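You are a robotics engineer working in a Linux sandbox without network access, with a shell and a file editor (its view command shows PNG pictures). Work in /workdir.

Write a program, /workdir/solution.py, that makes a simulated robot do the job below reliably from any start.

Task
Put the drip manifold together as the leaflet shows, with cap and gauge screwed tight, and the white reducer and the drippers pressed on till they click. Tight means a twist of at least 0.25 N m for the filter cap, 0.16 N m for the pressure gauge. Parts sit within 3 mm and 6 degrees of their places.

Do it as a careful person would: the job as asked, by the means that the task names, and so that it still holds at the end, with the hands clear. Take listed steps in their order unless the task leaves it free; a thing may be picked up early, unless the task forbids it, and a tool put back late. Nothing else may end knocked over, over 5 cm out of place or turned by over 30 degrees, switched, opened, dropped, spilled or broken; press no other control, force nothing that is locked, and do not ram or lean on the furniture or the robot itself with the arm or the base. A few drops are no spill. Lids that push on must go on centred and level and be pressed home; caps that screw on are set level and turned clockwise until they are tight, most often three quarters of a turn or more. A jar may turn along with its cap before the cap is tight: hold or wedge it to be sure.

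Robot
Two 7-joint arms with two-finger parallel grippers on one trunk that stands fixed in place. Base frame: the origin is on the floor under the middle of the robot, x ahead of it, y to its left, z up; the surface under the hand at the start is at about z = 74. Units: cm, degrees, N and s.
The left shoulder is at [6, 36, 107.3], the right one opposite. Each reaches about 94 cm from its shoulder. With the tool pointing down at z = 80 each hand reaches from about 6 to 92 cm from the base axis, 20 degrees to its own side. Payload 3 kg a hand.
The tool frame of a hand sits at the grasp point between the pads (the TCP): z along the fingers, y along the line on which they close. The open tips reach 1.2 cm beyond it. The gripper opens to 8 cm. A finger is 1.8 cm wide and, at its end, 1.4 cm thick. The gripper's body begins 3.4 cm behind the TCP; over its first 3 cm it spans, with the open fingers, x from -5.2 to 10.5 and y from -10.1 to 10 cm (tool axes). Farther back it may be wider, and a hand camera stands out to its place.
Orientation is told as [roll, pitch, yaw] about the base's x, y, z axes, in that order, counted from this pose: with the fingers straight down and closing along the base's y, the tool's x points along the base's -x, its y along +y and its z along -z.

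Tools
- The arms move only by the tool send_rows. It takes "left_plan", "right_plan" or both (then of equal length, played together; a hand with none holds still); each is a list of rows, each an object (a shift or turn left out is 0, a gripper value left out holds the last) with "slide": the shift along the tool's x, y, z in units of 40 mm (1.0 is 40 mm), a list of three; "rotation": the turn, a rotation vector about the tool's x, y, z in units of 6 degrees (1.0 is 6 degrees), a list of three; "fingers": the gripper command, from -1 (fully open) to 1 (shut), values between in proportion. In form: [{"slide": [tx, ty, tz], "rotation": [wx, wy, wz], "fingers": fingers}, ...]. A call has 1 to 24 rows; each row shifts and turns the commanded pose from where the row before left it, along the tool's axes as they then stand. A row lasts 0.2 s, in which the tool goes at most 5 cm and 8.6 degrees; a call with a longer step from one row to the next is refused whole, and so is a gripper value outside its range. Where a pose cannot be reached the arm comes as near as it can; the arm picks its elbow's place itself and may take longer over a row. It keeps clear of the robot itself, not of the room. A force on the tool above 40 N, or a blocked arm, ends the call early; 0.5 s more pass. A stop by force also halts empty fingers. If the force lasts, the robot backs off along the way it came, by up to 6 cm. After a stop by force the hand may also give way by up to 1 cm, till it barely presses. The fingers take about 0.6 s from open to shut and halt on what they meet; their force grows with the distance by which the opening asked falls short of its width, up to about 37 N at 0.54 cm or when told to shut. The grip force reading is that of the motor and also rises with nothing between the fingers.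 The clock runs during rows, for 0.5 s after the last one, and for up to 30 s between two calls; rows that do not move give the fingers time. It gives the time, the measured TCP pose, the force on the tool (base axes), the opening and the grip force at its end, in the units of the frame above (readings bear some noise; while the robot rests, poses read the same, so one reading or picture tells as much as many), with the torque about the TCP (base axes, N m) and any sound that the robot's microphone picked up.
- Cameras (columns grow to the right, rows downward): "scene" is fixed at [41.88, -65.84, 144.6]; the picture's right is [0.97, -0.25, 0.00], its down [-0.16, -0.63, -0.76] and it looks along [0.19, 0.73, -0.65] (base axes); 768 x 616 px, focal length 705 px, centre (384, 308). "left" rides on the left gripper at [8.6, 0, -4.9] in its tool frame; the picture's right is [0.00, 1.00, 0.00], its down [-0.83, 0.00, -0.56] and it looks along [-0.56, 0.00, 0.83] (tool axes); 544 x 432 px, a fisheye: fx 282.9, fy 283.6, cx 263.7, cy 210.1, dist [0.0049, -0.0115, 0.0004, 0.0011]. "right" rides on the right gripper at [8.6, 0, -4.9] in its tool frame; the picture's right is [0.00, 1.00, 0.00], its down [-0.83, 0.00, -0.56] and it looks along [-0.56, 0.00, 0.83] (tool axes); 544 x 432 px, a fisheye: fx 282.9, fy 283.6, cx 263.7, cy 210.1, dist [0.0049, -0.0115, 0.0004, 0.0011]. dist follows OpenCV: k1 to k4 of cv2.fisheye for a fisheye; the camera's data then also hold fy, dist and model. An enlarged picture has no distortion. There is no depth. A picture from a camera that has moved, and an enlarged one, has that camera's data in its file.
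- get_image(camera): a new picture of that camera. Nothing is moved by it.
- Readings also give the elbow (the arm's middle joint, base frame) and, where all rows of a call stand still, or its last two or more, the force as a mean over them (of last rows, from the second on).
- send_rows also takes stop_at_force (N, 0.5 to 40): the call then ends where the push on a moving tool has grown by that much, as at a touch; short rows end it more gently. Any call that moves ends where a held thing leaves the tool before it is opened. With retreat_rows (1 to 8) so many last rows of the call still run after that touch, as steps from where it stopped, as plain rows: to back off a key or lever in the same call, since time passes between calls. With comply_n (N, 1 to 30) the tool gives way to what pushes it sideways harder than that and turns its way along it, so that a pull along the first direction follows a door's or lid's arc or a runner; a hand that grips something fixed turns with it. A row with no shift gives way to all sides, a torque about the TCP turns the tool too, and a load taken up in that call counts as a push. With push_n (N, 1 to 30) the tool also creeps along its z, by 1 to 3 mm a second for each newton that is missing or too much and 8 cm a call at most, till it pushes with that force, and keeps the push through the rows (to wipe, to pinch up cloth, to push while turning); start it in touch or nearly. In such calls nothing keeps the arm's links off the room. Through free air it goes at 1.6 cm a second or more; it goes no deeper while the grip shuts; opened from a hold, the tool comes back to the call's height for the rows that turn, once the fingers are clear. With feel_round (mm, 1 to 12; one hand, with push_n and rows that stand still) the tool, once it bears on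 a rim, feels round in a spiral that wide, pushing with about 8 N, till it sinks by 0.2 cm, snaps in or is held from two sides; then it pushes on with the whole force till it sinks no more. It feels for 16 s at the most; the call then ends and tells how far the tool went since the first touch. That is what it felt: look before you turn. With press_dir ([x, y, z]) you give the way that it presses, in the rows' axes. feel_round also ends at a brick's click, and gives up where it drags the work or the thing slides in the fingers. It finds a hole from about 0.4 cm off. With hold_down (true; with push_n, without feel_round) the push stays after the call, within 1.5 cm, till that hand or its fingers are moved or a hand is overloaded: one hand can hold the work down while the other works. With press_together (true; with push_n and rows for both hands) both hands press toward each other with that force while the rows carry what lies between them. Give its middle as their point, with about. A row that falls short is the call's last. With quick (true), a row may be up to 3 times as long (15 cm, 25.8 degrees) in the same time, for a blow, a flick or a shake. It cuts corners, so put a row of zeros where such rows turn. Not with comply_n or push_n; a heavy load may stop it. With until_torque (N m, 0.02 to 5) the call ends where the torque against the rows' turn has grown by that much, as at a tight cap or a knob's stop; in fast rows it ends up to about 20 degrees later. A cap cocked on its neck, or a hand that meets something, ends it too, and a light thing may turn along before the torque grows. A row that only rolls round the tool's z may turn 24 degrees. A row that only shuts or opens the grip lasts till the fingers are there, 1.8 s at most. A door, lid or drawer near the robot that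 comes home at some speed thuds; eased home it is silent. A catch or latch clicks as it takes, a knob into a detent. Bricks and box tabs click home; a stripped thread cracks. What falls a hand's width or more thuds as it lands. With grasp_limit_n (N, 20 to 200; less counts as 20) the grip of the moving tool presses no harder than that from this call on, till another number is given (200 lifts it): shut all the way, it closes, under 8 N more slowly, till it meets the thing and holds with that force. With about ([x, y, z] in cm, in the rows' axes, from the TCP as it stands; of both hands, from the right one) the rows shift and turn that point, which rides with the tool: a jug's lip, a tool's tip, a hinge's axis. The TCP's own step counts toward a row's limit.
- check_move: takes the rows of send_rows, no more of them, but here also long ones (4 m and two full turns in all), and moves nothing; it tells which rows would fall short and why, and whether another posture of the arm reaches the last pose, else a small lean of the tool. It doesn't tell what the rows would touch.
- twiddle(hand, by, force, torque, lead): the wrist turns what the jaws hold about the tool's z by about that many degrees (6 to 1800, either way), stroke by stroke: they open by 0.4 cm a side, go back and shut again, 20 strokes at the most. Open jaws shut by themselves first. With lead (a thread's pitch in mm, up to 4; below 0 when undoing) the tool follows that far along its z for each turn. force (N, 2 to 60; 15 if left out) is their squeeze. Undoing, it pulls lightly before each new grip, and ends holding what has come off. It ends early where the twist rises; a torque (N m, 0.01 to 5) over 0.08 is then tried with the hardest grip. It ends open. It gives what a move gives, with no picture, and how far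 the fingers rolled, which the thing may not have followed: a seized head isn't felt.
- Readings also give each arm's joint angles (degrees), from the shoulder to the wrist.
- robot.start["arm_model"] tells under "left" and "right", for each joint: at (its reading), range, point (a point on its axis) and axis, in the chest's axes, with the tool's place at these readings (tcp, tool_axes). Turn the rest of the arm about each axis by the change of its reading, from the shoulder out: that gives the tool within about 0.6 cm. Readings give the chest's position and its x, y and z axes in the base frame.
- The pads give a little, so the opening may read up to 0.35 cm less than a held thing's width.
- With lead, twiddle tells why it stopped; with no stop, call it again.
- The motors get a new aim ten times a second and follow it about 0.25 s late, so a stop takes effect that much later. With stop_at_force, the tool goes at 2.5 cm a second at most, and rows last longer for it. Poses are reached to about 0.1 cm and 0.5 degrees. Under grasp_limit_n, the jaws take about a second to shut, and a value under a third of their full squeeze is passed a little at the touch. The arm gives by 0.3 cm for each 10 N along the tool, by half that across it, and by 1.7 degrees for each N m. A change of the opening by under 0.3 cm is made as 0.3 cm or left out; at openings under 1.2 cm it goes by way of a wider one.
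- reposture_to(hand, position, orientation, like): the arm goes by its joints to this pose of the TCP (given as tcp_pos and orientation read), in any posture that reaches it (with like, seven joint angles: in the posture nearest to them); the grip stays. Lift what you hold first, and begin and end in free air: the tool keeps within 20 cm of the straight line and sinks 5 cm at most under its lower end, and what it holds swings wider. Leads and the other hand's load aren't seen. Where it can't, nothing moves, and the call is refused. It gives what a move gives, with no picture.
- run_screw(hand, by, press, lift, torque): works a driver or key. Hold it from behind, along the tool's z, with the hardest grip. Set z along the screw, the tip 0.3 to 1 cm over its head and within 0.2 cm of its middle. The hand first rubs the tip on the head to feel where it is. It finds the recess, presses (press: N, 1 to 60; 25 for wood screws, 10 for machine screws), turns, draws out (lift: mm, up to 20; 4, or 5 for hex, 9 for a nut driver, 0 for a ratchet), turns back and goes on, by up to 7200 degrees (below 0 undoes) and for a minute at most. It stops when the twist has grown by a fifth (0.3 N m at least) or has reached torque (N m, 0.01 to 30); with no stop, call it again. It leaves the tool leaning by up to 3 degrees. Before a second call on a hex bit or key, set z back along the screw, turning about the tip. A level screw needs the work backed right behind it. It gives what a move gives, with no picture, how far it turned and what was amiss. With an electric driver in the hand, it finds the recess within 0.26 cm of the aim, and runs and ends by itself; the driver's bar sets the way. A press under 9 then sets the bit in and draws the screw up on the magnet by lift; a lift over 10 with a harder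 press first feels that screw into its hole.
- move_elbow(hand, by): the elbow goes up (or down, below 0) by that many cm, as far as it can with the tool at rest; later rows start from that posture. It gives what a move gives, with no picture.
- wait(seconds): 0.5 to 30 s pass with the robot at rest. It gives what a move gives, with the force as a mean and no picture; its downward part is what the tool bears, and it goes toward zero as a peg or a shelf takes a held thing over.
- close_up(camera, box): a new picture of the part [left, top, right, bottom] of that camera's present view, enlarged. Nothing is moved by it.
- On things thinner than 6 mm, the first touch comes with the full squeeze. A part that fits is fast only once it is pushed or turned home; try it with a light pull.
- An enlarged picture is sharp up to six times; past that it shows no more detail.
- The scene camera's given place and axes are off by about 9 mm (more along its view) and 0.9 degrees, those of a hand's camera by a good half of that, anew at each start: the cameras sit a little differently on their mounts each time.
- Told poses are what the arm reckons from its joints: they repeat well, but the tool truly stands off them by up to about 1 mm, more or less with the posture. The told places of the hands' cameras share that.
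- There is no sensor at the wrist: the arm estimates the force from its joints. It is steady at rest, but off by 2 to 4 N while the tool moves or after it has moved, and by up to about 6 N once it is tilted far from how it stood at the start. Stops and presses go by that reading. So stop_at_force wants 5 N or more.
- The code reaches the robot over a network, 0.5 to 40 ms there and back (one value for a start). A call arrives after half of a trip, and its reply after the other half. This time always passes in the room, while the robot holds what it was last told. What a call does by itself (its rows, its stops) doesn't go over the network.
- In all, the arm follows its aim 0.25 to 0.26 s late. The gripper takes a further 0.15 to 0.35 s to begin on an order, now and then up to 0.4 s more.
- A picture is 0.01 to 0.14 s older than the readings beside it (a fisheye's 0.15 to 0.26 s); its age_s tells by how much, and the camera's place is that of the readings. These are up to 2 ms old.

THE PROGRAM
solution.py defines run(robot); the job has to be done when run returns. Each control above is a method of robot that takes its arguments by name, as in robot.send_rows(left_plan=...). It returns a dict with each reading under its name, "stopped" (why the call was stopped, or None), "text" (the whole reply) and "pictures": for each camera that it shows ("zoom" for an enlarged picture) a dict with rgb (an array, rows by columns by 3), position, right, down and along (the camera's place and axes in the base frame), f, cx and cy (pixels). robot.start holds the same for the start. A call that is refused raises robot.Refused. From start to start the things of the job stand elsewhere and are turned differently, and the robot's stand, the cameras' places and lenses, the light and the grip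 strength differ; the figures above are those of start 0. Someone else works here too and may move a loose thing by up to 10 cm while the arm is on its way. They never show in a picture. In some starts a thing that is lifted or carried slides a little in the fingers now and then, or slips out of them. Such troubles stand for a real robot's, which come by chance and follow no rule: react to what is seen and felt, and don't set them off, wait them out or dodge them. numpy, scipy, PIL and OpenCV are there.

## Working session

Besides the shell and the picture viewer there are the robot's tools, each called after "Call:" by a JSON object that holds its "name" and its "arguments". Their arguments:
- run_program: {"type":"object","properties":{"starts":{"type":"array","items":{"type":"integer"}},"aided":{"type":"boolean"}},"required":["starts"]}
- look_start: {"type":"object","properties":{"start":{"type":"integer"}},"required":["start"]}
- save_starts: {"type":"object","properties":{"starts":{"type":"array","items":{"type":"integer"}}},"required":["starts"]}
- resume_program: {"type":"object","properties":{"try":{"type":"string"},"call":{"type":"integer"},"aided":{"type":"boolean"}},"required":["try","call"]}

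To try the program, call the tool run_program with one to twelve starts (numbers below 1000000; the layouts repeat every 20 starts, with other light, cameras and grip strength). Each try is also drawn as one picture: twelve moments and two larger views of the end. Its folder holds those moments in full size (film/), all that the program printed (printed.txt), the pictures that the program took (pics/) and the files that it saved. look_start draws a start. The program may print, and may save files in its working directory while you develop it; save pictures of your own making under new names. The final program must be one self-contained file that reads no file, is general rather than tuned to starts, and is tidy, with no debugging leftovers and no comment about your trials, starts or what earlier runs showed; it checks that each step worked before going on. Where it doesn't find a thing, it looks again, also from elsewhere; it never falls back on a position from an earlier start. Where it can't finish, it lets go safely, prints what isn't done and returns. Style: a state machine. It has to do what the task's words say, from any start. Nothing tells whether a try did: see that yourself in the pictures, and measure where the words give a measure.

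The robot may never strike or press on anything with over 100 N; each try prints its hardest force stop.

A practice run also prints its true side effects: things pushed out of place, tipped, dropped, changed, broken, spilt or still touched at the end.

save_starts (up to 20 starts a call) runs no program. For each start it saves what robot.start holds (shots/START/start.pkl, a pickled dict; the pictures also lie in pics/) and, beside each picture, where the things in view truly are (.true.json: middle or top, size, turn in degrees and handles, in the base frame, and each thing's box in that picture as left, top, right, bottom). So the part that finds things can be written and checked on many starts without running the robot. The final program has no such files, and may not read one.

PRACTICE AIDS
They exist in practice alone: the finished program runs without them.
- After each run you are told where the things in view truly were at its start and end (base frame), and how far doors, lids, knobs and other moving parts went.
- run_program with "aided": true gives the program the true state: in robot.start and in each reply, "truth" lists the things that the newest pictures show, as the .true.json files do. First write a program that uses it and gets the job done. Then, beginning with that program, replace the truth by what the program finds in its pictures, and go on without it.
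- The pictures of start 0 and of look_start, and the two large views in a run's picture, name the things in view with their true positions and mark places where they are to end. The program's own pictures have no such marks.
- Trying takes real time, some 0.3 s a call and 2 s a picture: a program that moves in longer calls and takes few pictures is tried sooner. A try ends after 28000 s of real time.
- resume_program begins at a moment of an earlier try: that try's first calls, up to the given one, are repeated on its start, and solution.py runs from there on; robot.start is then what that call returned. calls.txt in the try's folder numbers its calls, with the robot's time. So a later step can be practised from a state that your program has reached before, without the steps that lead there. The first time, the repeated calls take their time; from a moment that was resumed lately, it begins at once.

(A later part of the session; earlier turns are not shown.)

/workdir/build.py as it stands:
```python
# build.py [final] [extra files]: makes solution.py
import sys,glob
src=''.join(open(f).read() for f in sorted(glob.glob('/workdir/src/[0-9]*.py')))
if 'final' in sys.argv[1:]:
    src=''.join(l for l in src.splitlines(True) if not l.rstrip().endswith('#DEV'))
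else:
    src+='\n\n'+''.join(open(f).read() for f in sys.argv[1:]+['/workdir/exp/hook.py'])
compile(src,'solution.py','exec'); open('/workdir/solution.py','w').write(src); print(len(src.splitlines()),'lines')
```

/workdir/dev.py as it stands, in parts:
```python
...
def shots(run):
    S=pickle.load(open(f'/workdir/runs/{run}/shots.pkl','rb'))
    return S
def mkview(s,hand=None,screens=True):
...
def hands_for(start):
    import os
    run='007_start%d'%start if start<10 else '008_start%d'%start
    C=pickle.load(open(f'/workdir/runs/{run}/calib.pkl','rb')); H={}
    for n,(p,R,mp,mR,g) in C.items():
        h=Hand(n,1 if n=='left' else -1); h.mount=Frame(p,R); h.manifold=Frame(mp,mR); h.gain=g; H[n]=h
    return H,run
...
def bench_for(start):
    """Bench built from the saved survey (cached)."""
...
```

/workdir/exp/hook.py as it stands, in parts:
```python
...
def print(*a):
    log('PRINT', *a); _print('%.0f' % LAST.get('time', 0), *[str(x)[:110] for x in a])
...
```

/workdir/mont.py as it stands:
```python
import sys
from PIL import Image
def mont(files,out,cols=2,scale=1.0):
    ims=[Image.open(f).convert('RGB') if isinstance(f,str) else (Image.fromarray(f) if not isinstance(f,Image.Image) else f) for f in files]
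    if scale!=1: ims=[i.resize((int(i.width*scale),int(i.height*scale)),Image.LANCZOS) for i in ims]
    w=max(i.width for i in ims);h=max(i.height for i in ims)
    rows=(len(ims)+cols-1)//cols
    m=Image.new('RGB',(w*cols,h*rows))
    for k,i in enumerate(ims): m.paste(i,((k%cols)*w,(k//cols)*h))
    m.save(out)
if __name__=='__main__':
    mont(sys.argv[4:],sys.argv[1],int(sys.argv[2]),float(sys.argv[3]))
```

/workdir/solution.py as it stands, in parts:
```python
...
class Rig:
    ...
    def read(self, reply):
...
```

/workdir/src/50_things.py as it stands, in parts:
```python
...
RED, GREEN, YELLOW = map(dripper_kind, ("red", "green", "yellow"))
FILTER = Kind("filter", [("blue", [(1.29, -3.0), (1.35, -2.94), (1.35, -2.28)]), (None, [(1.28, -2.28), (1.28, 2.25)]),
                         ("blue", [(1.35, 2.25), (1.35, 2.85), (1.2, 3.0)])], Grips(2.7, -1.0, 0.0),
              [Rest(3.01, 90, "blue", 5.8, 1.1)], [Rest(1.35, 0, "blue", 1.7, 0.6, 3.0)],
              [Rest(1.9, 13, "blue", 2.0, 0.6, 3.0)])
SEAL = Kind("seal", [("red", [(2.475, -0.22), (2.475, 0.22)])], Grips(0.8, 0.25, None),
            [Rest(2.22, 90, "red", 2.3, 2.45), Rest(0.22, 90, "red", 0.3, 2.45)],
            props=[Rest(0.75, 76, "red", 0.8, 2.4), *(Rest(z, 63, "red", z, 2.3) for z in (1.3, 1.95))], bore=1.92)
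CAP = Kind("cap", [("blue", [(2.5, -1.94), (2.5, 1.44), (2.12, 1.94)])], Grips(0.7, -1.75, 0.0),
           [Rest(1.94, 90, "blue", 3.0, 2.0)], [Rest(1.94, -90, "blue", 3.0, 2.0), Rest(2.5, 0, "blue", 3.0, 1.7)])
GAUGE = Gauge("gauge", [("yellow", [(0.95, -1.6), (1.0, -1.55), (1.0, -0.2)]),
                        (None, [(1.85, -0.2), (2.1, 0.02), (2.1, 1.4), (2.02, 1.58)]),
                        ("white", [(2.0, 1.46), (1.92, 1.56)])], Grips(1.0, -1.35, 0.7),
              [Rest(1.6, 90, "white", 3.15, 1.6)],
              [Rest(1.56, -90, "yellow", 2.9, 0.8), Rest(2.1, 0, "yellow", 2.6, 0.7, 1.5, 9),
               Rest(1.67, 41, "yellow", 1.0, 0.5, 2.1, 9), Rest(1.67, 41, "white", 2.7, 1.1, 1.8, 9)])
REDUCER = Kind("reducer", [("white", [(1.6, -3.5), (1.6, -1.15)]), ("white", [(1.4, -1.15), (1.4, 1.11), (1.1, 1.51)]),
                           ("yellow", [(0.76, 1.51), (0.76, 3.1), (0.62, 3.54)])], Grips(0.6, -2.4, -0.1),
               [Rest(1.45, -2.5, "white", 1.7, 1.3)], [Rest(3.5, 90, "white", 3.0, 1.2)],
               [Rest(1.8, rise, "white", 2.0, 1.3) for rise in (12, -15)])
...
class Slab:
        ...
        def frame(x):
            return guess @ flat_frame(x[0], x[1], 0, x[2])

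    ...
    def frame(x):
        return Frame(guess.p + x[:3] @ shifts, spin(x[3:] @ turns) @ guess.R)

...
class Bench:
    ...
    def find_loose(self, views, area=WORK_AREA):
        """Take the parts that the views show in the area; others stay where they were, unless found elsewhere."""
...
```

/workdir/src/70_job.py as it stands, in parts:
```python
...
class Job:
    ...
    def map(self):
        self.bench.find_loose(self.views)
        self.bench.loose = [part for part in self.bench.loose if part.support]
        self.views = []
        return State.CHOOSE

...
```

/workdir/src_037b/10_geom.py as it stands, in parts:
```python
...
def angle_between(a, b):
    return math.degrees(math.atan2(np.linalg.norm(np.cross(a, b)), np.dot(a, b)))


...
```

```bash
cd /workdir; export OMP_NUM_THREADS=1; cat > t50.py <<'EOF'
from dev import *
import time
# replay every LOOK of some full runs: known = previous result; compare the finds with the log
import re,sys
K={k.name:k for k in (RED,GREEN,YELLOW,FILTER,SEAL,CAP,GAUGE,REDUCER)}
for start in map(int,sys.argv[1:]):
    b,H=bench_for(start); Hs,run=hands_for(start)
    V=[mkview(x,Hs.get(x['cam'])) for x in shots(run)]; V=[v for v in V if v.lens is not None]
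    old=[(p.kind,p.frame) for p in b.loose]; t=time.time()
    b.find_loose(V)
    print(start,len(b.loose),'min support %.2f'%min(p.support for p in b.loose),'max shift %.2f'%max(min(np.linalg.norm(p.frame.p-f.p)+angle_between(p.frame.axis,f.axis)/50 for k,f in old if k is p.kind) for p in b.loose),'%.0fs'%(time.time()-t),flush=True)
EOF
(python3 t50.py 0 1 2 3 4 5 6 7 8 9 > m_a.txt 2>&1 &); python3 t50.py 10 11 12 13 14 15 16 17 18 19 > m_b.txt 2>&1; sleep 8; cat m_a.txt m_b.txt; (timeout 300 python3 mock.py -d 0.004 -s 3 6 12 17 14 > m_a.txt 2>&1 &) ; timeout 300 python3 mock.py -d 0.004 -s 3 4 11 18 > m_b.txt 2>&1; cut -c1-60 m_a.txt m_b.txt; grep -c Traceback m_a.txt m_b.txt
```

```text
Traceback (most recent call last):
  File "/workdir/t50.py", line 8, in <module>
    V=[mkview(x,Hs.get(x['cam'])) for x in shots(run)]; V=[v for v in V if v.lens is not None]
       ~~~~~~^^^^^^^^^^^^^^^^^^^^
  File "/workdir/dev.py", line 30, in mkview
    v=View(p,h,[Box(Frame(a,b),-h_,h_) for a,b,h_ in s['screens']] if screens else [])
  File "/workdir/src/20_view.py", line 7, in __init__
    self.hand, self.tool, self.camera = hand, hand.pose, hand.pose @ hand.mount
                                              ^^^^^^^^^
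AttributeError: 'NoneType' object has no attribute 'pose'
Traceback (most recent call last):
  File "/workdir/t50.py", line 8, in <module>
    V=[mkview(x,Hs.get(x['cam'])) for x in shots(run)]; V=[v for v in V if v.lens is not None]
       ~~~~~~^^^^^^^^^^^^^^^^^^^^
  File "/workdir/dev.py", line 30, in mkview
    v=View(p,h,[Box(Frame(a,b),-h_,h_) for a,b,h_ in s['screens']] if screens else [])
  File "/workdir/src/20_view.py", line 7, in __init__
    self.hand, self.tool, self.camera = hand, hand.pose, hand.pose @ hand.mount
                                              ^^^^^^^^^
AttributeError: 'NoneType' object has no attribute 'pose'
6 done 11 robot 789 calls 360 pics 84 cpu 12 fil:Bl1 sea:Sl0
12 done 11 robot 801 calls 367 pics 84 cpu 13 fil:Bl1 sea:Sl
17 done 11 robot 906 calls 403 pics 111 cpu 20 fil:Bl1 sea:S
14 done 11 robot 867 calls 390 pics 87 cpu 16 fil:Bl1 sea:Sl
4 done 11 robot 1057 calls 464 pics 122 cpu 37 fil:Bl4/t-8n1
11 done 11 robot 847 calls 382 pics 93 cpu 36 yel:Sr5 fil:Bl
18 done 11 robot 997 calls 441 pics 112 cpu 50 fil:Bl1 <trou
m_a.txt:0
m_b.txt:0
```

```bash
cd /workdir; export OMP_NUM_THREADS=1; sed -i "s/for x in shots(run)\]; V=/for x in shots(run) if x['cam']!='scene']; V=/" t50.py; (python3 t50.py 0 1 2 3 4 5 6 7 8 9 > m_a.txt 2>&1 &); python3 t50.py 10 11 12 13 14 15 16 17 18 19 > m_b.txt 2>&1; sleep 8; cat m_a.txt m_b.txt; python3 build.py final; awk 'length>120{print FILENAME": "FNR}' solution.py; grep -n "log(\|DEV" solution.py; python3 - <<'EOF'
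import ast,re,collections
src=open('/workdir/solution.py').read(); t=ast.parse(src)
names=set()
for n in ast.walk(t):
    if isinstance(n,(ast.FunctionDef,ast.ClassDef)): names.add(n.name)
    if isinstance(n,ast.Name) and isinstance(n.ctx,ast.Store): names.add(n.id)
    if isinstance(n,ast.Attribute) and isinstance(n.ctx,ast.Store): names.add(n.attr)
    if isinstance(n,ast.arg): names.add(n.arg)
c=collections.Counter(re.findall(r'\w+',src))
print([n for n in names if c[n]<2 and c[n.upper()]<2])
EOF
```

```text
0 11 min support 0.82 max shift 0.06 10s
1 11 min support 0.88 max shift 0.08 10s
2 11 min support 0.88 max shift 0.06 10s
3 11 min support 0.88 max shift 0.08 10s
4 11 min support 0.90 max shift 0.05 10s
5 11 min support 0.85 max shift 0.05 9s
6 11 min support 0.90 max shift 0.05 10s
7 11 min support 0.89 max shift 0.03 10s
8 11 min support 0.91 max shift 0.03 10s
9 11 min support 0.92 max shift 0.05 9s
10 11 min support 0.88 max shift 0.07 10s
11 11 min support 0.82 max shift 0.02 10s
12 11 min support 0.89 max shift 0.03 10s
13 11 min support 0.84 max shift 0.01 10s
14 11 min support 0.88 max shift 0.03 10s
15 11 min support 0.91 max shift 0.06 9s
16 11 min support 0.89 max shift 0.03 10s
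17 11 min support 0.81 max shift 0.02 11s
18 11 min support 0.88 max shift 0.04 10s
19 11 min support 0.89 max shift 0.11 10s
2028 lines
234:    "any": lambda r, g, b, s: 1.5 * np.log(cv2.merge([r, g, b]) + 25),
['__matmul__', '__call__']
```

Call:
{"name": "run_program", "arguments": {"starts": [425,426,431,436]}}

```text
start 425: the program ran to its end; ended at 1277 s after 653 calls; force stops 0; side effects: none; picture: runs/039_start425/film.png
truly, at the start (base frame, cm): mesh filter middle [81.5, 36.7, 77.0], turned 148.0 degrees; rubber seal middle [68.0, 27.2, 76.2], turned -90.0 degrees; filter cap middle [57.2, 13.1, 75.9], turned -104.0 degrees; pressure gauge middle [70.2, -8.1, 75.6], turned -85.0 degrees; pressure reducer middle [81.8, 18.6, 75.5], turned -113.0 degrees; dripper middle [65.2, -2.4, 75.0], turned -10.0 degrees; dripper middle [51.9, -16.4, 75.0], turned -7.0 degrees; dripper middle [86.4, -12.3, 75.0], turned -175.0 degrees; dripper middle [60.1, 1.6, 75.0], turned 79.0 degrees; dripper middle [64.3, -21.5, 75.0], turned -124.0 degrees; dripper middle [82.3, -20.1, 75.0], turned 44.0 degrees
truly, at the end (base frame, cm): rubber seal middle [79.1, 7.0, 80.6], turned -57.0 degrees; filter cap middle [79.0, 7.0, 82.8], turned -43.0 degrees; pressure gauge middle [79.0, 0.8, 81.0], turned 7.0 degrees; pressure reducer middle [79.0, 13.0, 82.5], turned -142.0 degrees; dripper middle [81.2, -4.6, 80.6], turned 57.0 degrees; dripper middle [76.8, -8.8, 80.6], turned 36.0 degrees; dripper middle [76.8, -4.6, 80.6], turned -96.0 degrees; dripper middle [81.2, -13.0, 80.6], turned 53.0 degrees; dripper middle [81.2, -8.8, 80.6], turned 32.0 degrees; dripper middle [76.8, -13.0, 80.6], turned 73.0 degrees
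the cap resists with 0.47 N m
the gauge resists with 0.25 N m
trouble in PICK: the reducer slipped out of the fingers
trouble in HAND_OVER: the green dripper slipped out of the fingers
The manifold is put together.

start 426: the program ran to its end; ended at 864 s after 472 calls; force stops 0; side effects: none; picture: runs/039_start426/film.png
truly, at the start (base frame, cm): mesh filter middle [77.8, 41.2, 77.0], turned 71.0 degrees; rubber seal middle [63.0, 32.2, 76.2], turned -90.0 degrees; filter cap middle [53.1, 21.6, 75.9], turned -172.0 degrees; pressure gauge middle [51.8, 46.6, 75.6], turned 114.0 degrees; pressure reducer middle [57.9, 13.7, 75.5], turned -93.0 degrees; dripper middle [65.8, 18.0, 75.0], turned 87.0 degrees; dripper middle [76.7, -36.1, 75.0], turned 166.0 degrees; dripper middle [61.5, -3.5, 75.0], turned -97.0 degrees; dripper middle [47.2, -7.2, 75.0], turned 122.0 degrees; dripper middle [58.7, -28.1, 75.0], turned -122.0 degrees; dripper middle [63.8, -11.9, 75.0], turned -31.0 degrees
truly, at the end (base frame, cm): rubber seal middle [74.0, 12.0, 80.6], turned -115.0 degrees; filter cap middle [74.0, 12.0, 82.8], turned -101.0 degrees; pressure gauge middle [74.0, 5.8, 81.0], turned 75.0 degrees; pressure reducer middle [74.0, 18.0, 82.5], turned -140.0 degrees; dripper middle [76.2, 0.4, 80.6], turned 63.0 degrees; dripper middle [71.8, -3.8, 80.6], turned -46.0 degrees; dripper middle [71.8, 0.4, 80.6], turned 54.0 degrees; dripper middle [76.2, -8.0, 80.6], turned 21.0 degrees; dripper middle [76.2, -3.8, 80.6], turned -95.0 degrees; dripper middle [71.8, -8.0, 80.6], turned 14.0 degrees
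trouble in PICK: the cap slipped out of the fingers
trouble in RECOVER: the cap slipped out of the fingers
the cap resists with 0.57 N m
the gauge resists with 0.31 N m
The manifold is put together.

start 431: the program ran to its end; ended at 870 s after 471 calls; force stops 0; side effects: none; picture: runs/039_start431/film.png
truly, at the start (base frame, cm): mesh filter middle [48.8, 32.7, 77.0], turned 62.0 degrees; rubber seal middle [58.0, 27.2, 76.2], turned -90.0 degrees; filter cap middle [57.3, 11.7, 75.9], turned -158.0 degrees; pressure gauge middle [58.1, 3.3, 75.6], turned -160.0 degrees; pressure reducer middle [74.2, 32.7, 75.5], turned 114.0 degrees; dripper middle [53.6, -5.8, 75.0], turned 145.0 degrees; dripper middle [47.4, -6.0, 75.0], turned -172.0 degrees; dripper middle [84.5, -33.7, 75.0], turned -42.0 degrees; dripper middle [52.9, -13.0, 75.0], turned -74.0 degrees; dripper middle [75.2, -31.0, 75.0], turned 30.0 degrees; dripper middle [75.7, -7.3, 75.0], turned 33.0 degrees
truly, at the end (base frame, cm): rubber seal middle [69.0, 7.0, 80.6], turned -134.0 degrees; filter cap middle [69.0, 7.0, 82.8], turned -129.0 degrees; pressure gauge middle [69.0, 0.8, 81.0], turned -24.0 degrees; pressure reducer middle [69.0, 13.0, 82.5], turned -37.0 degrees; dripper middle [66.8, -8.8, 80.6], turned 42.0 degrees; dripper middle [71.2, -4.6, 80.6], turned 63.0 degrees; dripper middle [66.8, -4.6, 80.6], turned -51.0 degrees; dripper middle [71.2, -13.0, 80.6], turned -51.0 degrees; dripper middle [66.8, -13.0, 80.6], turned -6.0 degrees; dripper middle [71.2, -8.8, 80.6], turned -17.0 degrees
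the cap resists with 0.34 N m
the gauge resists with 0.27 N m
The manifold is put together.

start 436: the program ran to its end; ended at 939 s after 507 calls; force stops 0; side effects: none; picture: runs/039_start436/film.png
truly, at the start (base frame, cm): mesh filter middle [48.6, 28.5, 77.0], turned 99.0 degrees; rubber seal middle [58.0, 37.2, 76.2], turned -90.0 degrees; filter cap middle [73.1, 31.0, 75.9], turned 69.0 degrees; pressure gauge middle [58.7, 13.8, 75.6], turned 98.0 degrees; pressure reducer middle [43.1, 42.3, 75.5], turned 25.0 degrees; dripper middle [54.6, -5.1, 75.0], turned -122.0 degrees; dripper middle [45.9, 8.0, 75.0], turned -56.0 degrees; dripper middle [51.6, -14.9, 75.0], turned -49.0 degrees; dripper middle [75.5, -0.5, 75.0], turned 82.0 degrees; dripper middle [60.2, 4.0, 75.0], turned 174.0 degrees; dripper middle [68.8, -27.5, 75.0], turned -44.0 degrees
truly, at the end (base frame, cm): rubber seal middle [69.0, 17.0, 80.6], turned -136.0 degrees; filter cap middle [69.0, 17.0, 82.8], turned 107.0 degrees; pressure gauge middle [69.0, 10.8, 81.0], turned 61.0 degrees; pressure reducer middle [69.0, 23.0, 82.5], turned -138.0 degrees; dripper middle [71.2, 5.4, 80.6], turned -42.0 degrees; dripper middle [66.8, 1.2, 80.6], turned -45.0 degrees; dripper middle [66.8, 5.4, 80.6], turned -62.0 degrees; dripper middle [71.2, -3.0, 80.6], turned 39.0 degrees; dripper middle [66.8, -3.0, 80.6], turned -126.0 degrees; dripper middle [71.2, 1.2, 80.6], turned -23.0 degrees
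the cap resists with 0.41 N m
the gauge resists with 0.25 N m
The manifold is put together.
```

```bash
cd /workdir; ls runs/039_start425 runs/039_start425/film | head -40; python3 - <<'EOF'
import cv2,glob
im=cv2.imread('/workdir/runs/039_start425/film.png'); print(im.shape)
EOF
```

```text
runs/039_start425:
calls.txt
film
film.png
pics
printed.txt
solution.py

runs/039_start425/film:
00_0s.png
01_41s.png
02_103s.png
03_166s.png
04_237s.png
05_297s.png
06_415s.png
07_511s.png
08_714s.png
09_984s.png
10_1096s.png
11_1277s.png
(1000, 1280, 3)
```

View /workdir/runs/039_start425/film.png

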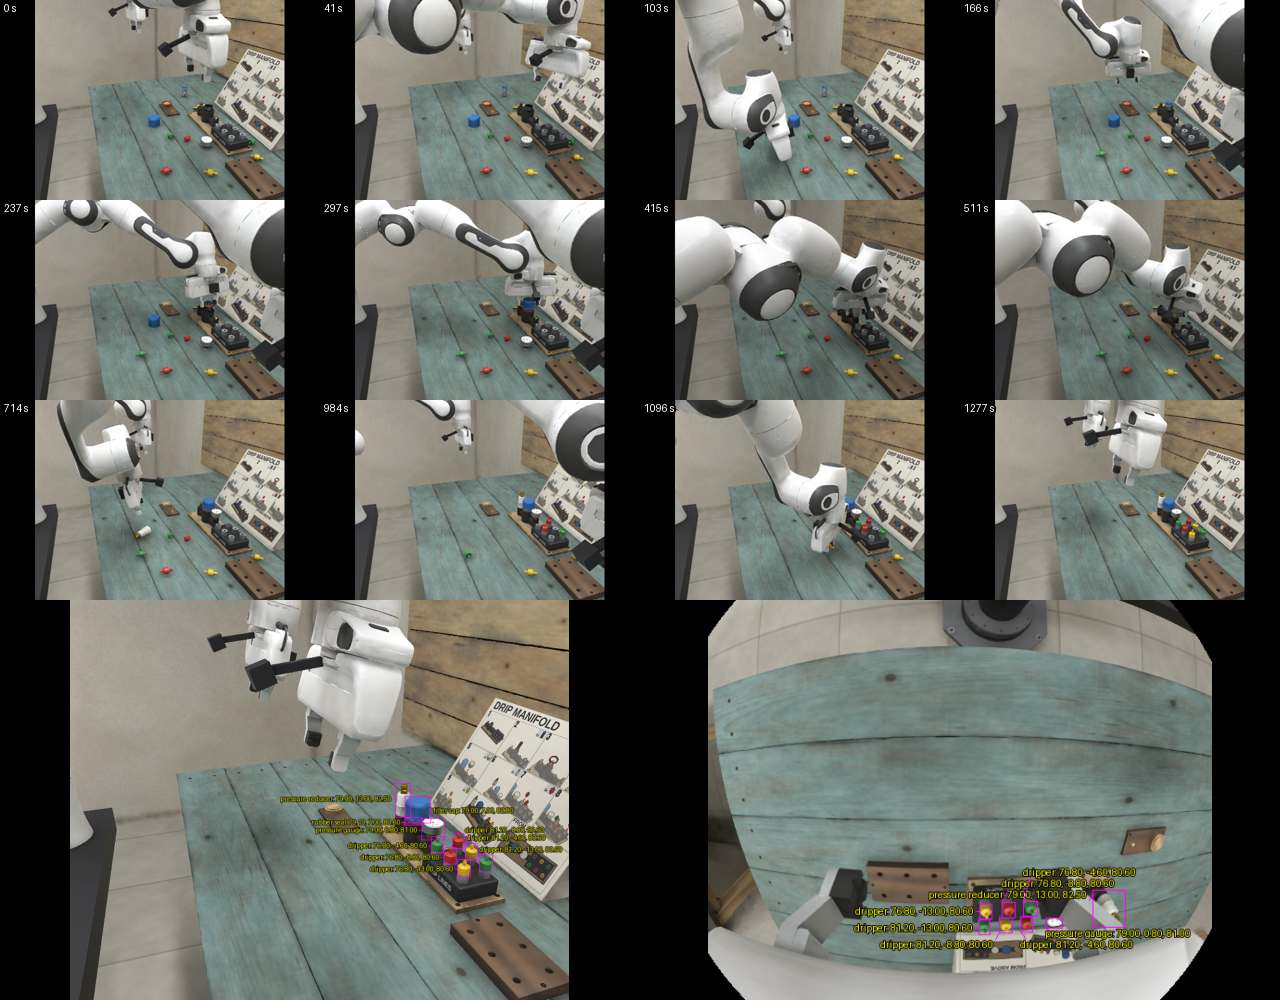

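Call:
{"name": "run_program", "arguments": {"starts": [437,424,428,429,432,433,434,438]}}

```text
start 437: the program ran to its end; ended at 906 s after 498 calls; force stops 0; side effects: none; picture: runs/040_start437/film.png
truly, at the start (base frame, cm): mesh filter middle [58.4, 14.2, 77.0], turned 146.0 degrees; rubber seal middle [58.0, 37.2, 76.2], turned -90.0 degrees; filter cap middle [80.7, 41.1, 75.9], turned -25.0 degrees; pressure gauge middle [62.7, 45.7, 75.6], turned -165.0 degrees; pressure reducer middle [71.2, 30.9, 75.5], turned 84.0 degrees; dripper middle [53.5, 11.1, 75.0], turned 155.0 degrees; dripper middle [59.3, -20.9, 75.0], turned 78.0 degrees; dripper middle [45.3, -18.9, 75.0], turned -95.0 degrees; dripper middle [56.5, -14.7, 75.0], turned 79.0 degrees; dripper middle [58.0, -2.8, 75.0], turned -26.0 degrees; dripper middle [41.6, 7.8, 75.0], turned 173.0 degrees
truly, at the end (base frame, cm): rubber seal middle [68.9, 17.0, 80.6], turned -116.0 degrees; filter cap middle [69.0, 17.0, 82.8], turned 47.0 degrees; pressure gauge middle [69.0, 10.8, 81.0], turned 148.0 degrees; pressure reducer middle [69.0, 23.0, 82.5], turned -136.0 degrees; dripper middle [66.8, 1.2, 80.6], turned 33.0 degrees; dripper middle [71.2, -3.0, 80.6], turned -46.0 degrees; dripper middle [66.8, 5.4, 80.6], turned 60.0 degrees; dripper middle [71.2, 1.2, 80.6], turned -13.0 degrees; dripper middle [66.8, -3.0, 80.6], turned -51.0 degrees
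the cap resists with 0.64 N m
the gauge resists with 0.27 N m
The manifold is put together.

start 424: the program ran to its end; ended at 948 s after 505 calls; force stops 0; side effects: none; picture: runs/040_start424/film.png
truly, at the start (base frame, cm): mesh filter middle [81.7, 11.3, 77.0], turned -176.0 degrees; rubber seal middle [63.0, 32.2, 76.2], turned -90.0 degrees; filter cap middle [54.8, 41.0, 75.9], turned -104.0 degrees; pressure gauge middle [62.2, 0.2, 75.6], turned 63.0 degrees; pressure reducer middle [55.9, 19.2, 75.5], turned -8.0 degrees; dripper middle [66.4, 10.9, 75.0], turned -35.0 degrees; dripper middle [50.6, 12.4, 75.0], turned -179.0 degrees; dripper middle [50.6, -20.3, 75.0], turned -24.0 degrees; dripper middle [79.6, -20.6, 75.0], turned 20.0 degrees; dripper middle [56.6, -9.9, 75.0], turned 176.0 degrees; dripper middle [75.7, -31.0, 75.0], turned -91.0 degrees
truly, at the end (base frame, cm): rubber seal middle [74.0, 12.1, 80.6], turned -143.0 degrees; filter cap middle [74.0, 12.0, 82.8], turned -41.0 degrees; pressure gauge middle [74.0, 5.8, 81.0], turned 24.0 degrees; pressure reducer middle [74.0, 18.0, 82.5], turned -139.0 degrees; dripper middle [71.8, -3.8, 80.6], turned 29.0 degrees; dripper middle [76.2, 0.4, 80.6], turned -42.0 degrees; dripper middle [76.2, -8.0, 80.6], turned 37.0 degrees; dripper middle [71.8, 0.4, 80.6], turned -54.0 degrees; dripper middle [76.2, -3.8, 80.6], turned -76.0 degrees; dripper middle [71.8, -8.0, 80.6], turned 53.0 degrees
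the cap resists with 0.65 N m
the gauge resists with 0.42 N m
trouble in BRING: the green dripper doesn't go onto its place
The manifold is put together.

start 428: the program ran to its end; ended at 1067 s after 553 calls; force stops 0; side effects: none; picture: runs/040_start428/film.png
truly, at the start (base frame, cm): mesh filter middle [58.8, -3.4, 77.0], turned -160.0 degrees; rubber seal middle [58.0, 17.2, 76.2], turned -90.0 degrees; filter cap middle [64.8, 25.3, 75.9], turned 88.0 degrees; pressure gauge middle [50.1, -0.1, 75.6], turned -150.0 degrees; pressure reducer middle [71.7, 34.4, 75.5], turned 149.0 degrees; dripper middle [75.2, -34.3, 75.0], turned 69.0 degrees; dripper middle [54.0, -46.2, 75.0], turned 63.0 degrees; dripper middle [59.0, -43.9, 75.0], turned -103.0 degrees; dripper middle [53.4, -9.9, 75.0], turned -157.0 degrees; dripper middle [71.8, -42.1, 75.0], turned 70.0 degrees; dripper middle [75.4, -16.0, 75.1], turned 7.0 degrees
truly, at the end (base frame, cm): rubber seal middle [69.0, -3.1, 80.6], turned -136.0 degrees; filter cap middle [69.0, -3.0, 82.8], turned 139.0 degrees; pressure gauge middle [69.0, -9.2, 81.0], turned -12.0 degrees; pressure reducer middle [69.0, 3.0, 82.5], turned -44.0 degrees; dripper middle [66.8, -18.8, 80.6], turned 18.0 degrees; dripper middle [71.2, -14.6, 80.6], turned 74.0 degrees; dripper middle [66.8, -14.6, 80.6], turned 47.0 degrees; dripper middle [71.2, -23.0, 80.6], turned 26.0 degrees; dripper middle [71.2, -18.8, 80.6], turned 34.0 degrees; dripper middle [66.8, -23.0, 80.6], turned 53.0 degrees
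the cap resists with 0.32 N m
the gauge resists with 0.30 N m
The manifold is put together.

start 429: the program ran to its end; ended at 1042 s after 546 calls; force stops 0; side effects: none; picture: runs/040_start429/film.png
truly, at the start (base frame, cm): mesh filter middle [55.7, -11.8, 77.0], turned 122.0 degrees; rubber seal middle [63.0, 17.2, 76.2], turned -90.0 degrees; filter cap middle [83.0, 11.7, 75.9], turned -116.0 degrees; pressure gauge middle [62.5, -10.8, 75.6], turned -176.0 degrees; pressure reducer middle [80.4, 19.1, 75.5], turned 84.0 degrees; dripper middle [52.6, -25.5, 75.0], turned 86.0 degrees; dripper middle [78.7, -31.2, 75.0], turned -13.0 degrees; dripper middle [64.1, -38.2, 75.0], turned -128.0 degrees; dripper middle [66.1, -23.5, 75.0], turned -78.0 degrees; dripper middle [55.8, -29.8, 75.0], turned -89.0 degrees; dripper middle [62.1, -48.5, 75.0], turned -102.0 degrees
truly, at the end (base frame, cm): rubber seal middle [74.1, -2.9, 80.6], turned -47.0 degrees; filter cap middle [74.0, -3.0, 82.8], turned -58.0 degrees; pressure gauge middle [74.0, -9.2, 81.0], turned -39.0 degrees; pressure reducer middle [74.0, 3.0, 82.5], turned -35.0 degrees; dripper middle [76.2, -14.6, 80.6], turned 46.0 degrees; dripper middle [71.8, -18.8, 80.6], turned 20.0 degrees; dripper middle [71.8, -14.6, 80.6], turned -67.0 degrees; dripper middle [76.2, -23.0, 80.6], turned 20.0 degrees; dripper middle [71.8, -23.0, 80.6], turned 29.0 degrees; dripper middle [76.2, -18.8, 80.6], turned 20.0 degrees
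the cap resists with 0.55 N m
the gauge resists with 0.43 N m
The manifold is put together.

start 432: the program ran to its end; ended at 873 s after 479 calls; force stops 1, the hardest at 40 N; side effects: none; picture: runs/040_start432/film.png
truly, at the start (base frame, cm): mesh filter middle [49.0, 8.8, 77.0], turned -2.0 degrees; rubber seal middle [58.0, 27.2, 76.2], turned -90.0 degrees; filter cap middle [83.3, 29.3, 75.9], turned -96.0 degrees; pressure gauge middle [52.9, 36.8, 75.6], turned -176.0 degrees; pressure reducer middle [64.7, 42.2, 75.5], turned -80.0 degrees; dripper middle [59.7, -9.0, 75.0], turned -154.0 degrees; dripper middle [58.5, -23.9, 75.0], turned 23.0 degrees; dripper middle [47.0, -21.8, 75.0], turned 60.0 degrees; dripper middle [53.9, -34.9, 75.0], turned -96.0 degrees; dripper middle [52.2, -9.6, 75.0], turned -99.0 degrees; dripper middle [82.8, -37.2, 75.0], turned 157.0 degrees; leaflet middle [89.3, -9.5, 87.3], turned -103.0 degrees
truly, at the end (base frame, cm): rubber seal middle [69.0, 7.0, 80.6], turned -130.0 degrees; filter cap middle [69.0, 7.0, 82.8], turned -39.0 degrees; pressure gauge middle [69.0, 0.8, 81.0], turned 139.0 degrees; pressure reducer middle [69.0, 13.0, 82.5], turned -36.0 degrees; dripper middle [71.2, -4.6, 80.6], turned 61.0 degrees; dripper middle [66.8, -8.8, 80.6], turned 29.0 degrees; dripper middle [71.2, -13.0, 80.6], turned 45.0 degrees; dripper middle [66.8, -4.6, 80.6], turned -58.0 degrees; dripper middle [71.2, -8.8, 80.6], turned 39.0 degrees; dripper middle [66.8, -13.0, 80.6], turned -75.0 degrees
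the cap resists with 0.46 N m
the gauge resists with 0.33 N m
The manifold is put together.

start 433: the program ran to its end; ended at 945 s after 493 calls; force stops 0; side effects: none; picture: runs/040_start433/film.png
truly, at the start (base frame, cm): mesh filter middle [45.0, 11.4, 77.0], turned 129.0 degrees; rubber seal middle [58.0, 27.2, 76.2], turned -90.0 degrees; filter cap middle [48.8, 29.0, 75.9], turned -24.0 degrees; pressure gauge middle [52.9, -6.2, 75.6], turned 149.0 degrees; pressure reducer middle [70.5, 37.0, 75.5], turned 61.0 degrees; dripper middle [78.2, -5.8, 75.0], turned -2.0 degrees; dripper middle [58.0, 7.6, 75.0], turned 78.0 degrees; dripper middle [46.9, -19.6, 75.0], turned 157.0 degrees; dripper middle [48.6, -29.0, 75.0], turned -128.0 degrees; dripper middle [84.4, -30.5, 75.0], turned -104.0 degrees; dripper middle [58.6, -19.8, 75.0], turned -74.0 degrees
truly, at the end (base frame, cm): rubber seal middle [69.0, 7.1, 80.6], turned -48.0 degrees; filter cap middle [69.0, 7.0, 82.8], turned 35.0 degrees; pressure gauge middle [69.0, 0.8, 81.0], turned -76.0 degrees; pressure reducer middle [69.0, 13.0, 82.5], turned -36.0 degrees; dripper middle [66.8, -8.8, 80.6], turned -52.0 degrees; dripper middle [71.2, -4.6, 80.6], turned 50.0 degrees; dripper middle [71.2, -13.0, 80.6], turned 38.0 degrees; dripper middle [66.8, -4.6, 80.6], turned -59.0 degrees; dripper middle [66.8, -13.0, 80.6], turned 32.0 degrees; dripper middle [71.2, -8.8, 80.6], turned 49.0 degrees
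the cap resists with 0.59 N m
the gauge resists with 0.30 N m
The manifold is put together.

start 434: the program ran to its end; ended at 995 s after 550 calls; force stops 1, the hardest at 40 N; side effects: none; picture: runs/040_start434/film.png
truly, at the start (base frame, cm): mesh filter middle [64.8, 10.0, 77.0], turned 174.0 degrees; rubber seal middle [63.0, 37.2, 76.2], turned -90.0 degrees; filter cap middle [88.8, 44.9, 75.9], turned -175.0 degrees; pressure gauge middle [64.1, 1.0, 75.6], turned -175.0 degrees; pressure reducer middle [48.4, 28.2, 75.5], turned -34.0 degrees; dripper middle [57.6, 18.0, 75.0], turned 118.0 degrees; dripper middle [58.3, 25.3, 75.0], turned -92.0 degrees; dripper middle [55.9, -19.3, 75.0], turned -94.0 degrees; dripper middle [53.8, 10.9, 75.0], turned 12.0 degrees; dripper middle [60.9, -17.3, 75.0], turned -167.0 degrees; dripper middle [89.1, -20.7, 75.0], turned -97.0 degrees
truly, at the end (base frame, cm): rubber seal middle [74.1, 17.0, 80.6], turned -164.0 degrees; filter cap middle [74.0, 17.0, 82.8], turned -105.0 degrees; pressure gauge middle [74.0, 10.8, 81.0], turned 141.0 degrees; pressure reducer middle [74.0, 23.0, 82.5], turned -136.0 degrees; dripper middle [76.2, 5.4, 80.6], turned -39.0 degrees; dripper middle [71.8, 1.2, 80.6], turned -44.0 degrees; dripper middle [71.8, 5.4, 80.6], turned -61.0 degrees; dripper middle [76.2, -3.0, 80.6], turned 41.0 degrees; dripper middle [76.2, 1.2, 80.6], turned 64.0 degrees; dripper middle [71.8, -3.0, 80.6], turned -9.0 degrees
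trouble in BRING: the seal slipped out of the fingers
the cap resists with 0.61 N m
the gauge resists with 0.38 N m
trouble in SET_DOWN: the reducer slipped out of the fingers
trouble in SET_DOWN: the yellow dripper slipped out of the fingers
The manifold is put together.

start 438: the program ran to its end; ended at 939 s after 495 calls; force stops 0; side effects: none; picture: runs/040_start438/film.png
truly, at the start (base frame, cm): mesh filter middle [71.5, 19.9, 77.0], turned 45.0 degrees; rubber seal middle [58.0, 22.2, 76.2], turned -90.0 degrees; filter cap middle [65.2, 45.5, 75.9], turned -108.0 degrees; pressure gauge middle [58.8, 0.5, 75.6], turned 147.0 degrees; pressure reducer middle [54.1, 30.2, 75.5], turned 67.0 degrees; dripper middle [54.3, -8.0, 75.0], turned -4.0 degrees; dripper middle [82.2, -28.5, 75.0], turned 108.0 degrees; dripper middle [49.2, -23.4, 75.0], turned 66.0 degrees; dripper middle [75.3, -14.9, 75.0], turned -72.0 degrees; dripper middle [59.9, -15.1, 75.0], turned -31.0 degrees; dripper middle [59.1, -46.5, 75.0], turned -57.0 degrees
truly, at the end (base frame, cm): rubber seal middle [68.9, 2.1, 80.6], turned -118.0 degrees; filter cap middle [69.0, 2.0, 82.8], turned -50.0 degrees; pressure gauge middle [69.0, -4.2, 81.0], turned -85.0 degrees; pressure reducer middle [69.0, 8.0, 82.5], turned -38.0 degrees; dripper middle [71.2, -9.6, 80.6], turned 68.0 degrees; dripper middle [66.8, -13.8, 80.6], turned -56.0 degrees; dripper middle [71.2, -18.0, 80.6], turned 29.0 degrees; dripper middle [66.8, -9.6, 80.6], turned -49.0 degrees; dripper middle [66.8, -18.0, 80.6], turned 8.0 degrees; dripper middle [71.2, -13.8, 80.6], turned 9.0 degrees
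trouble in SET_DOWN: the seal slipped out of the fingers
the cap resists with 0.44 N m
the gauge resists with 0.23 N m
The manifold is put together.
```

```bash
cd /workdir; cat > endv.py <<'EOF'
import cv2,glob,sys,numpy as np
from mont import mont
ims=[]
for d in sys.argv[2:]:
    f=sorted(glob.glob(f'runs/{d}/film/*.png'))[-1]; im=cv2.imread(f)
    b,g,r=cv2.split(im.astype(int)); m=(b-r>70)&(b-g>30)
    n,l,st,c=cv2.connectedComponentsWithStats(m.astype(np.uint8)); k=1+st[1:,4].argmax(); x,y=c[k]
    s=im.shape[1]/768; M=np.array([[0.42*s,0,x-55*s],[0,0.42*s,y-55*s]])
    o=cv2.warpAffine(im,M,(480,480),flags=cv2.INTER_CUBIC|cv2.WARP_INVERSE_MAP); cv2.putText(o,d,(4,470),0,0.7,(255,0,255),2); ims.append(o)
mont(ims,sys.argv[1],4,1)
EOF
python3 endv.py v/a.png $(ls runs | grep '^039\|^040')
```

```text
(no output)
```

View /workdir/v/a.png

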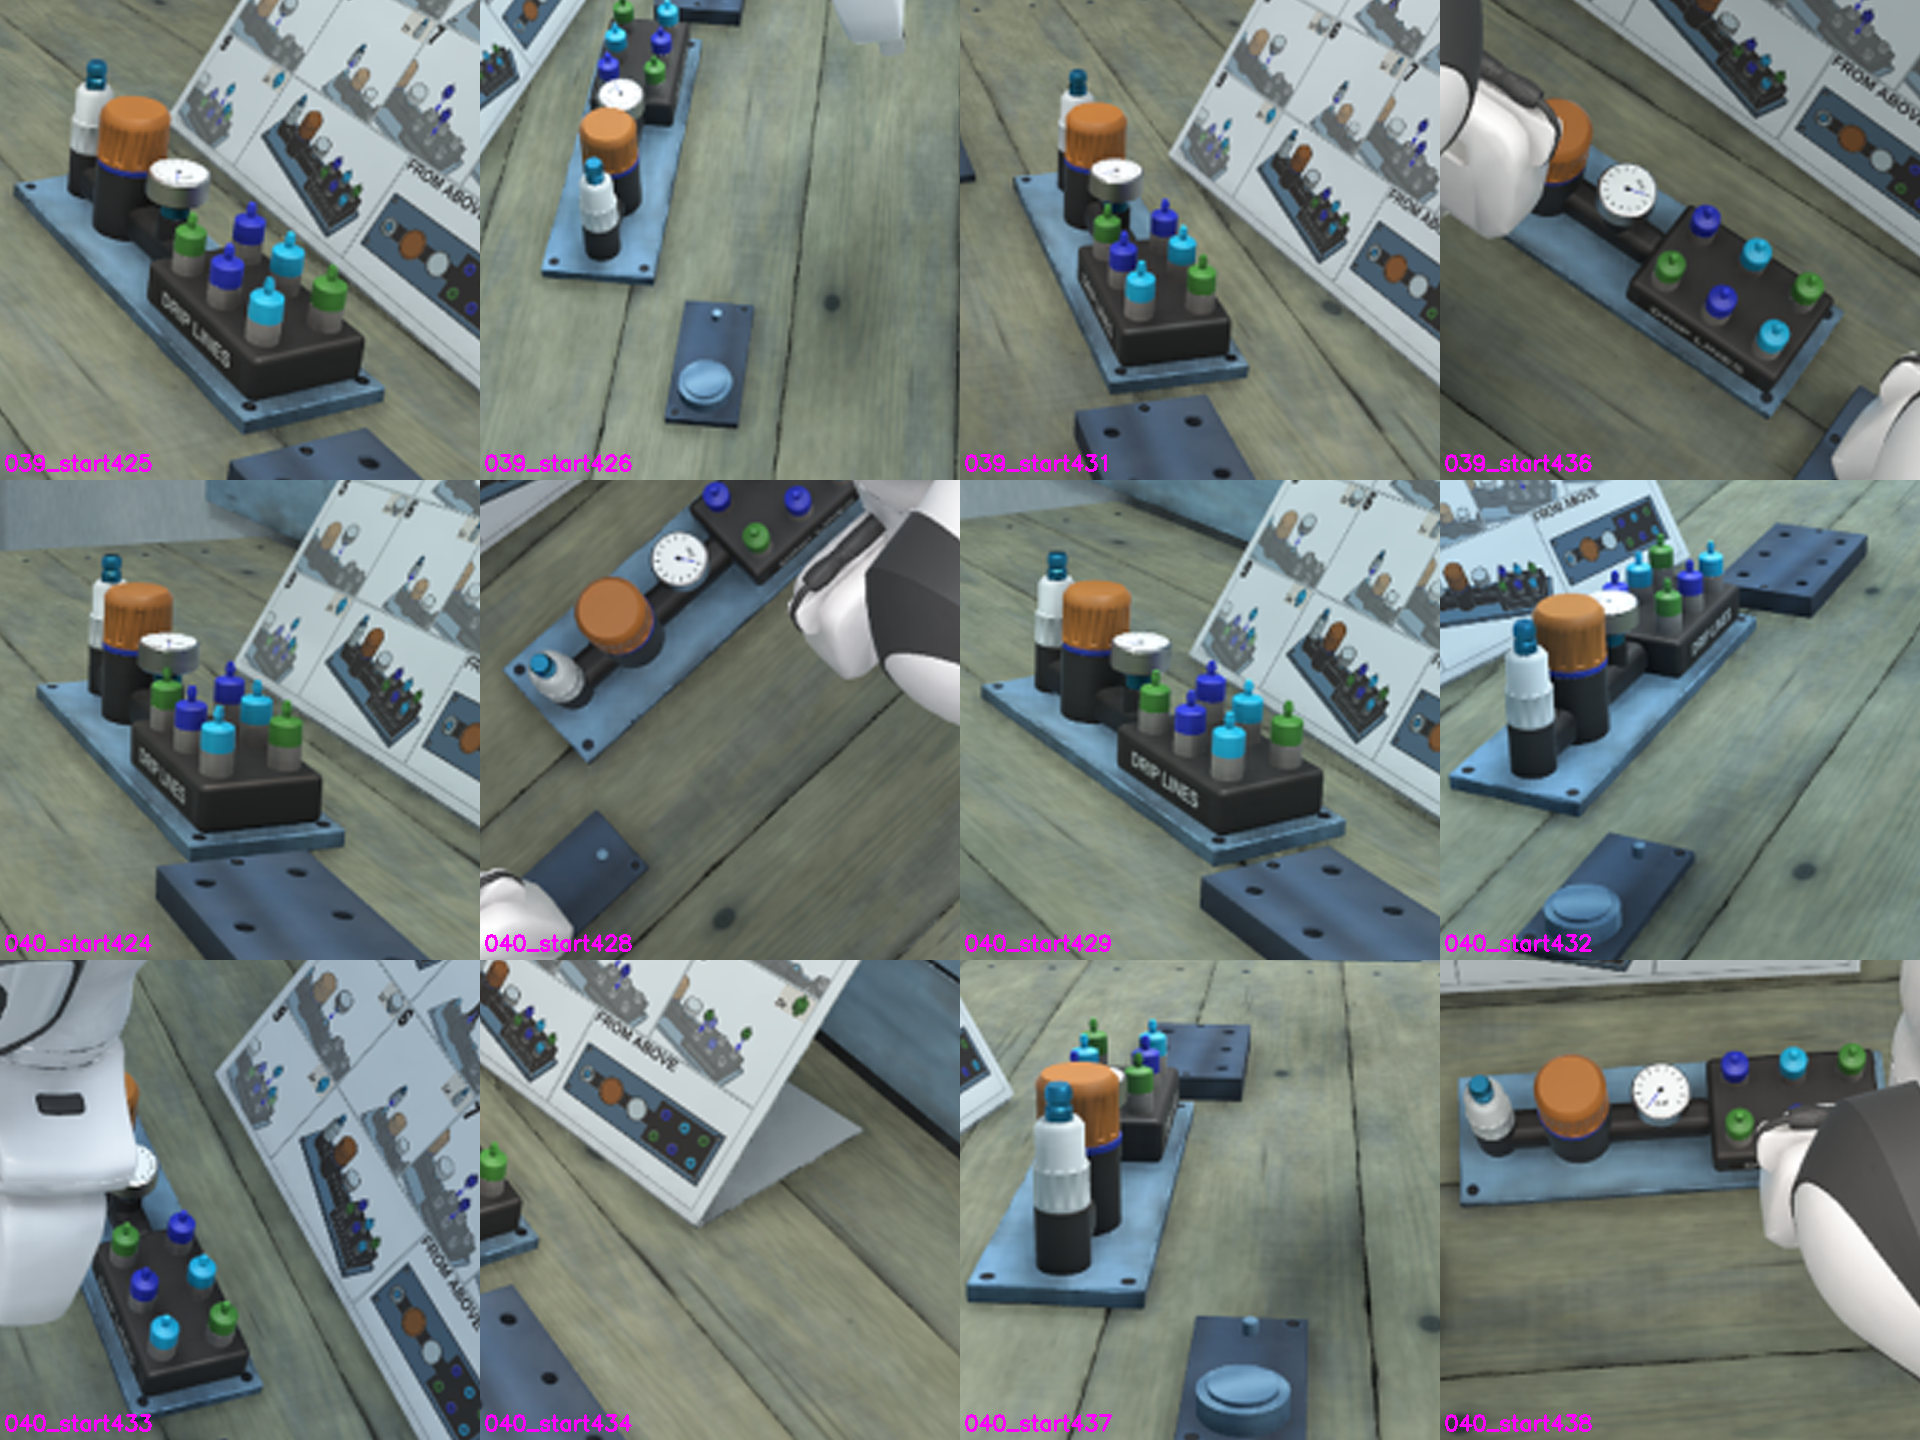

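```bash
cd /workdir; python3 - <<'EOF'
import cv2,glob,numpy as np
ims=[]
for d in ('040_start437','040_start434','040_start438','040_start428'):
    P=sorted(glob.glob(f'runs/{d}/pics/*.png')); 
    wide=[p for p in P if 'zoom' not in p and 'scene' not in p]
    film=cv2.imread(f'runs/{d}/film.png')
    row=[cv2.resize(cv2.imread(p),(480,400)) for p in (wide[-1],P[-1])]+[cv2.resize(film[600:,x:x+560],(560,400)) for x in (40,680)]
    row=np.hstack(row); cv2.putText(row,d,(4,20),0,0.7,(255,0,255),2); ims.append(row)
cv2.imwrite('v/a.png',np.vstack(ims))
EOF
grep -n -i "force\|stop" runs/040_start432/calls.txt | head -5; head -5 runs/040_start432/calls.txt | cut -c1-300
```

```text
1 2.1 s send_rows
2 2.2 s get_image
3 2.2 s get_image
4 5.1 s send_rows
5 5.2 s get_image
```

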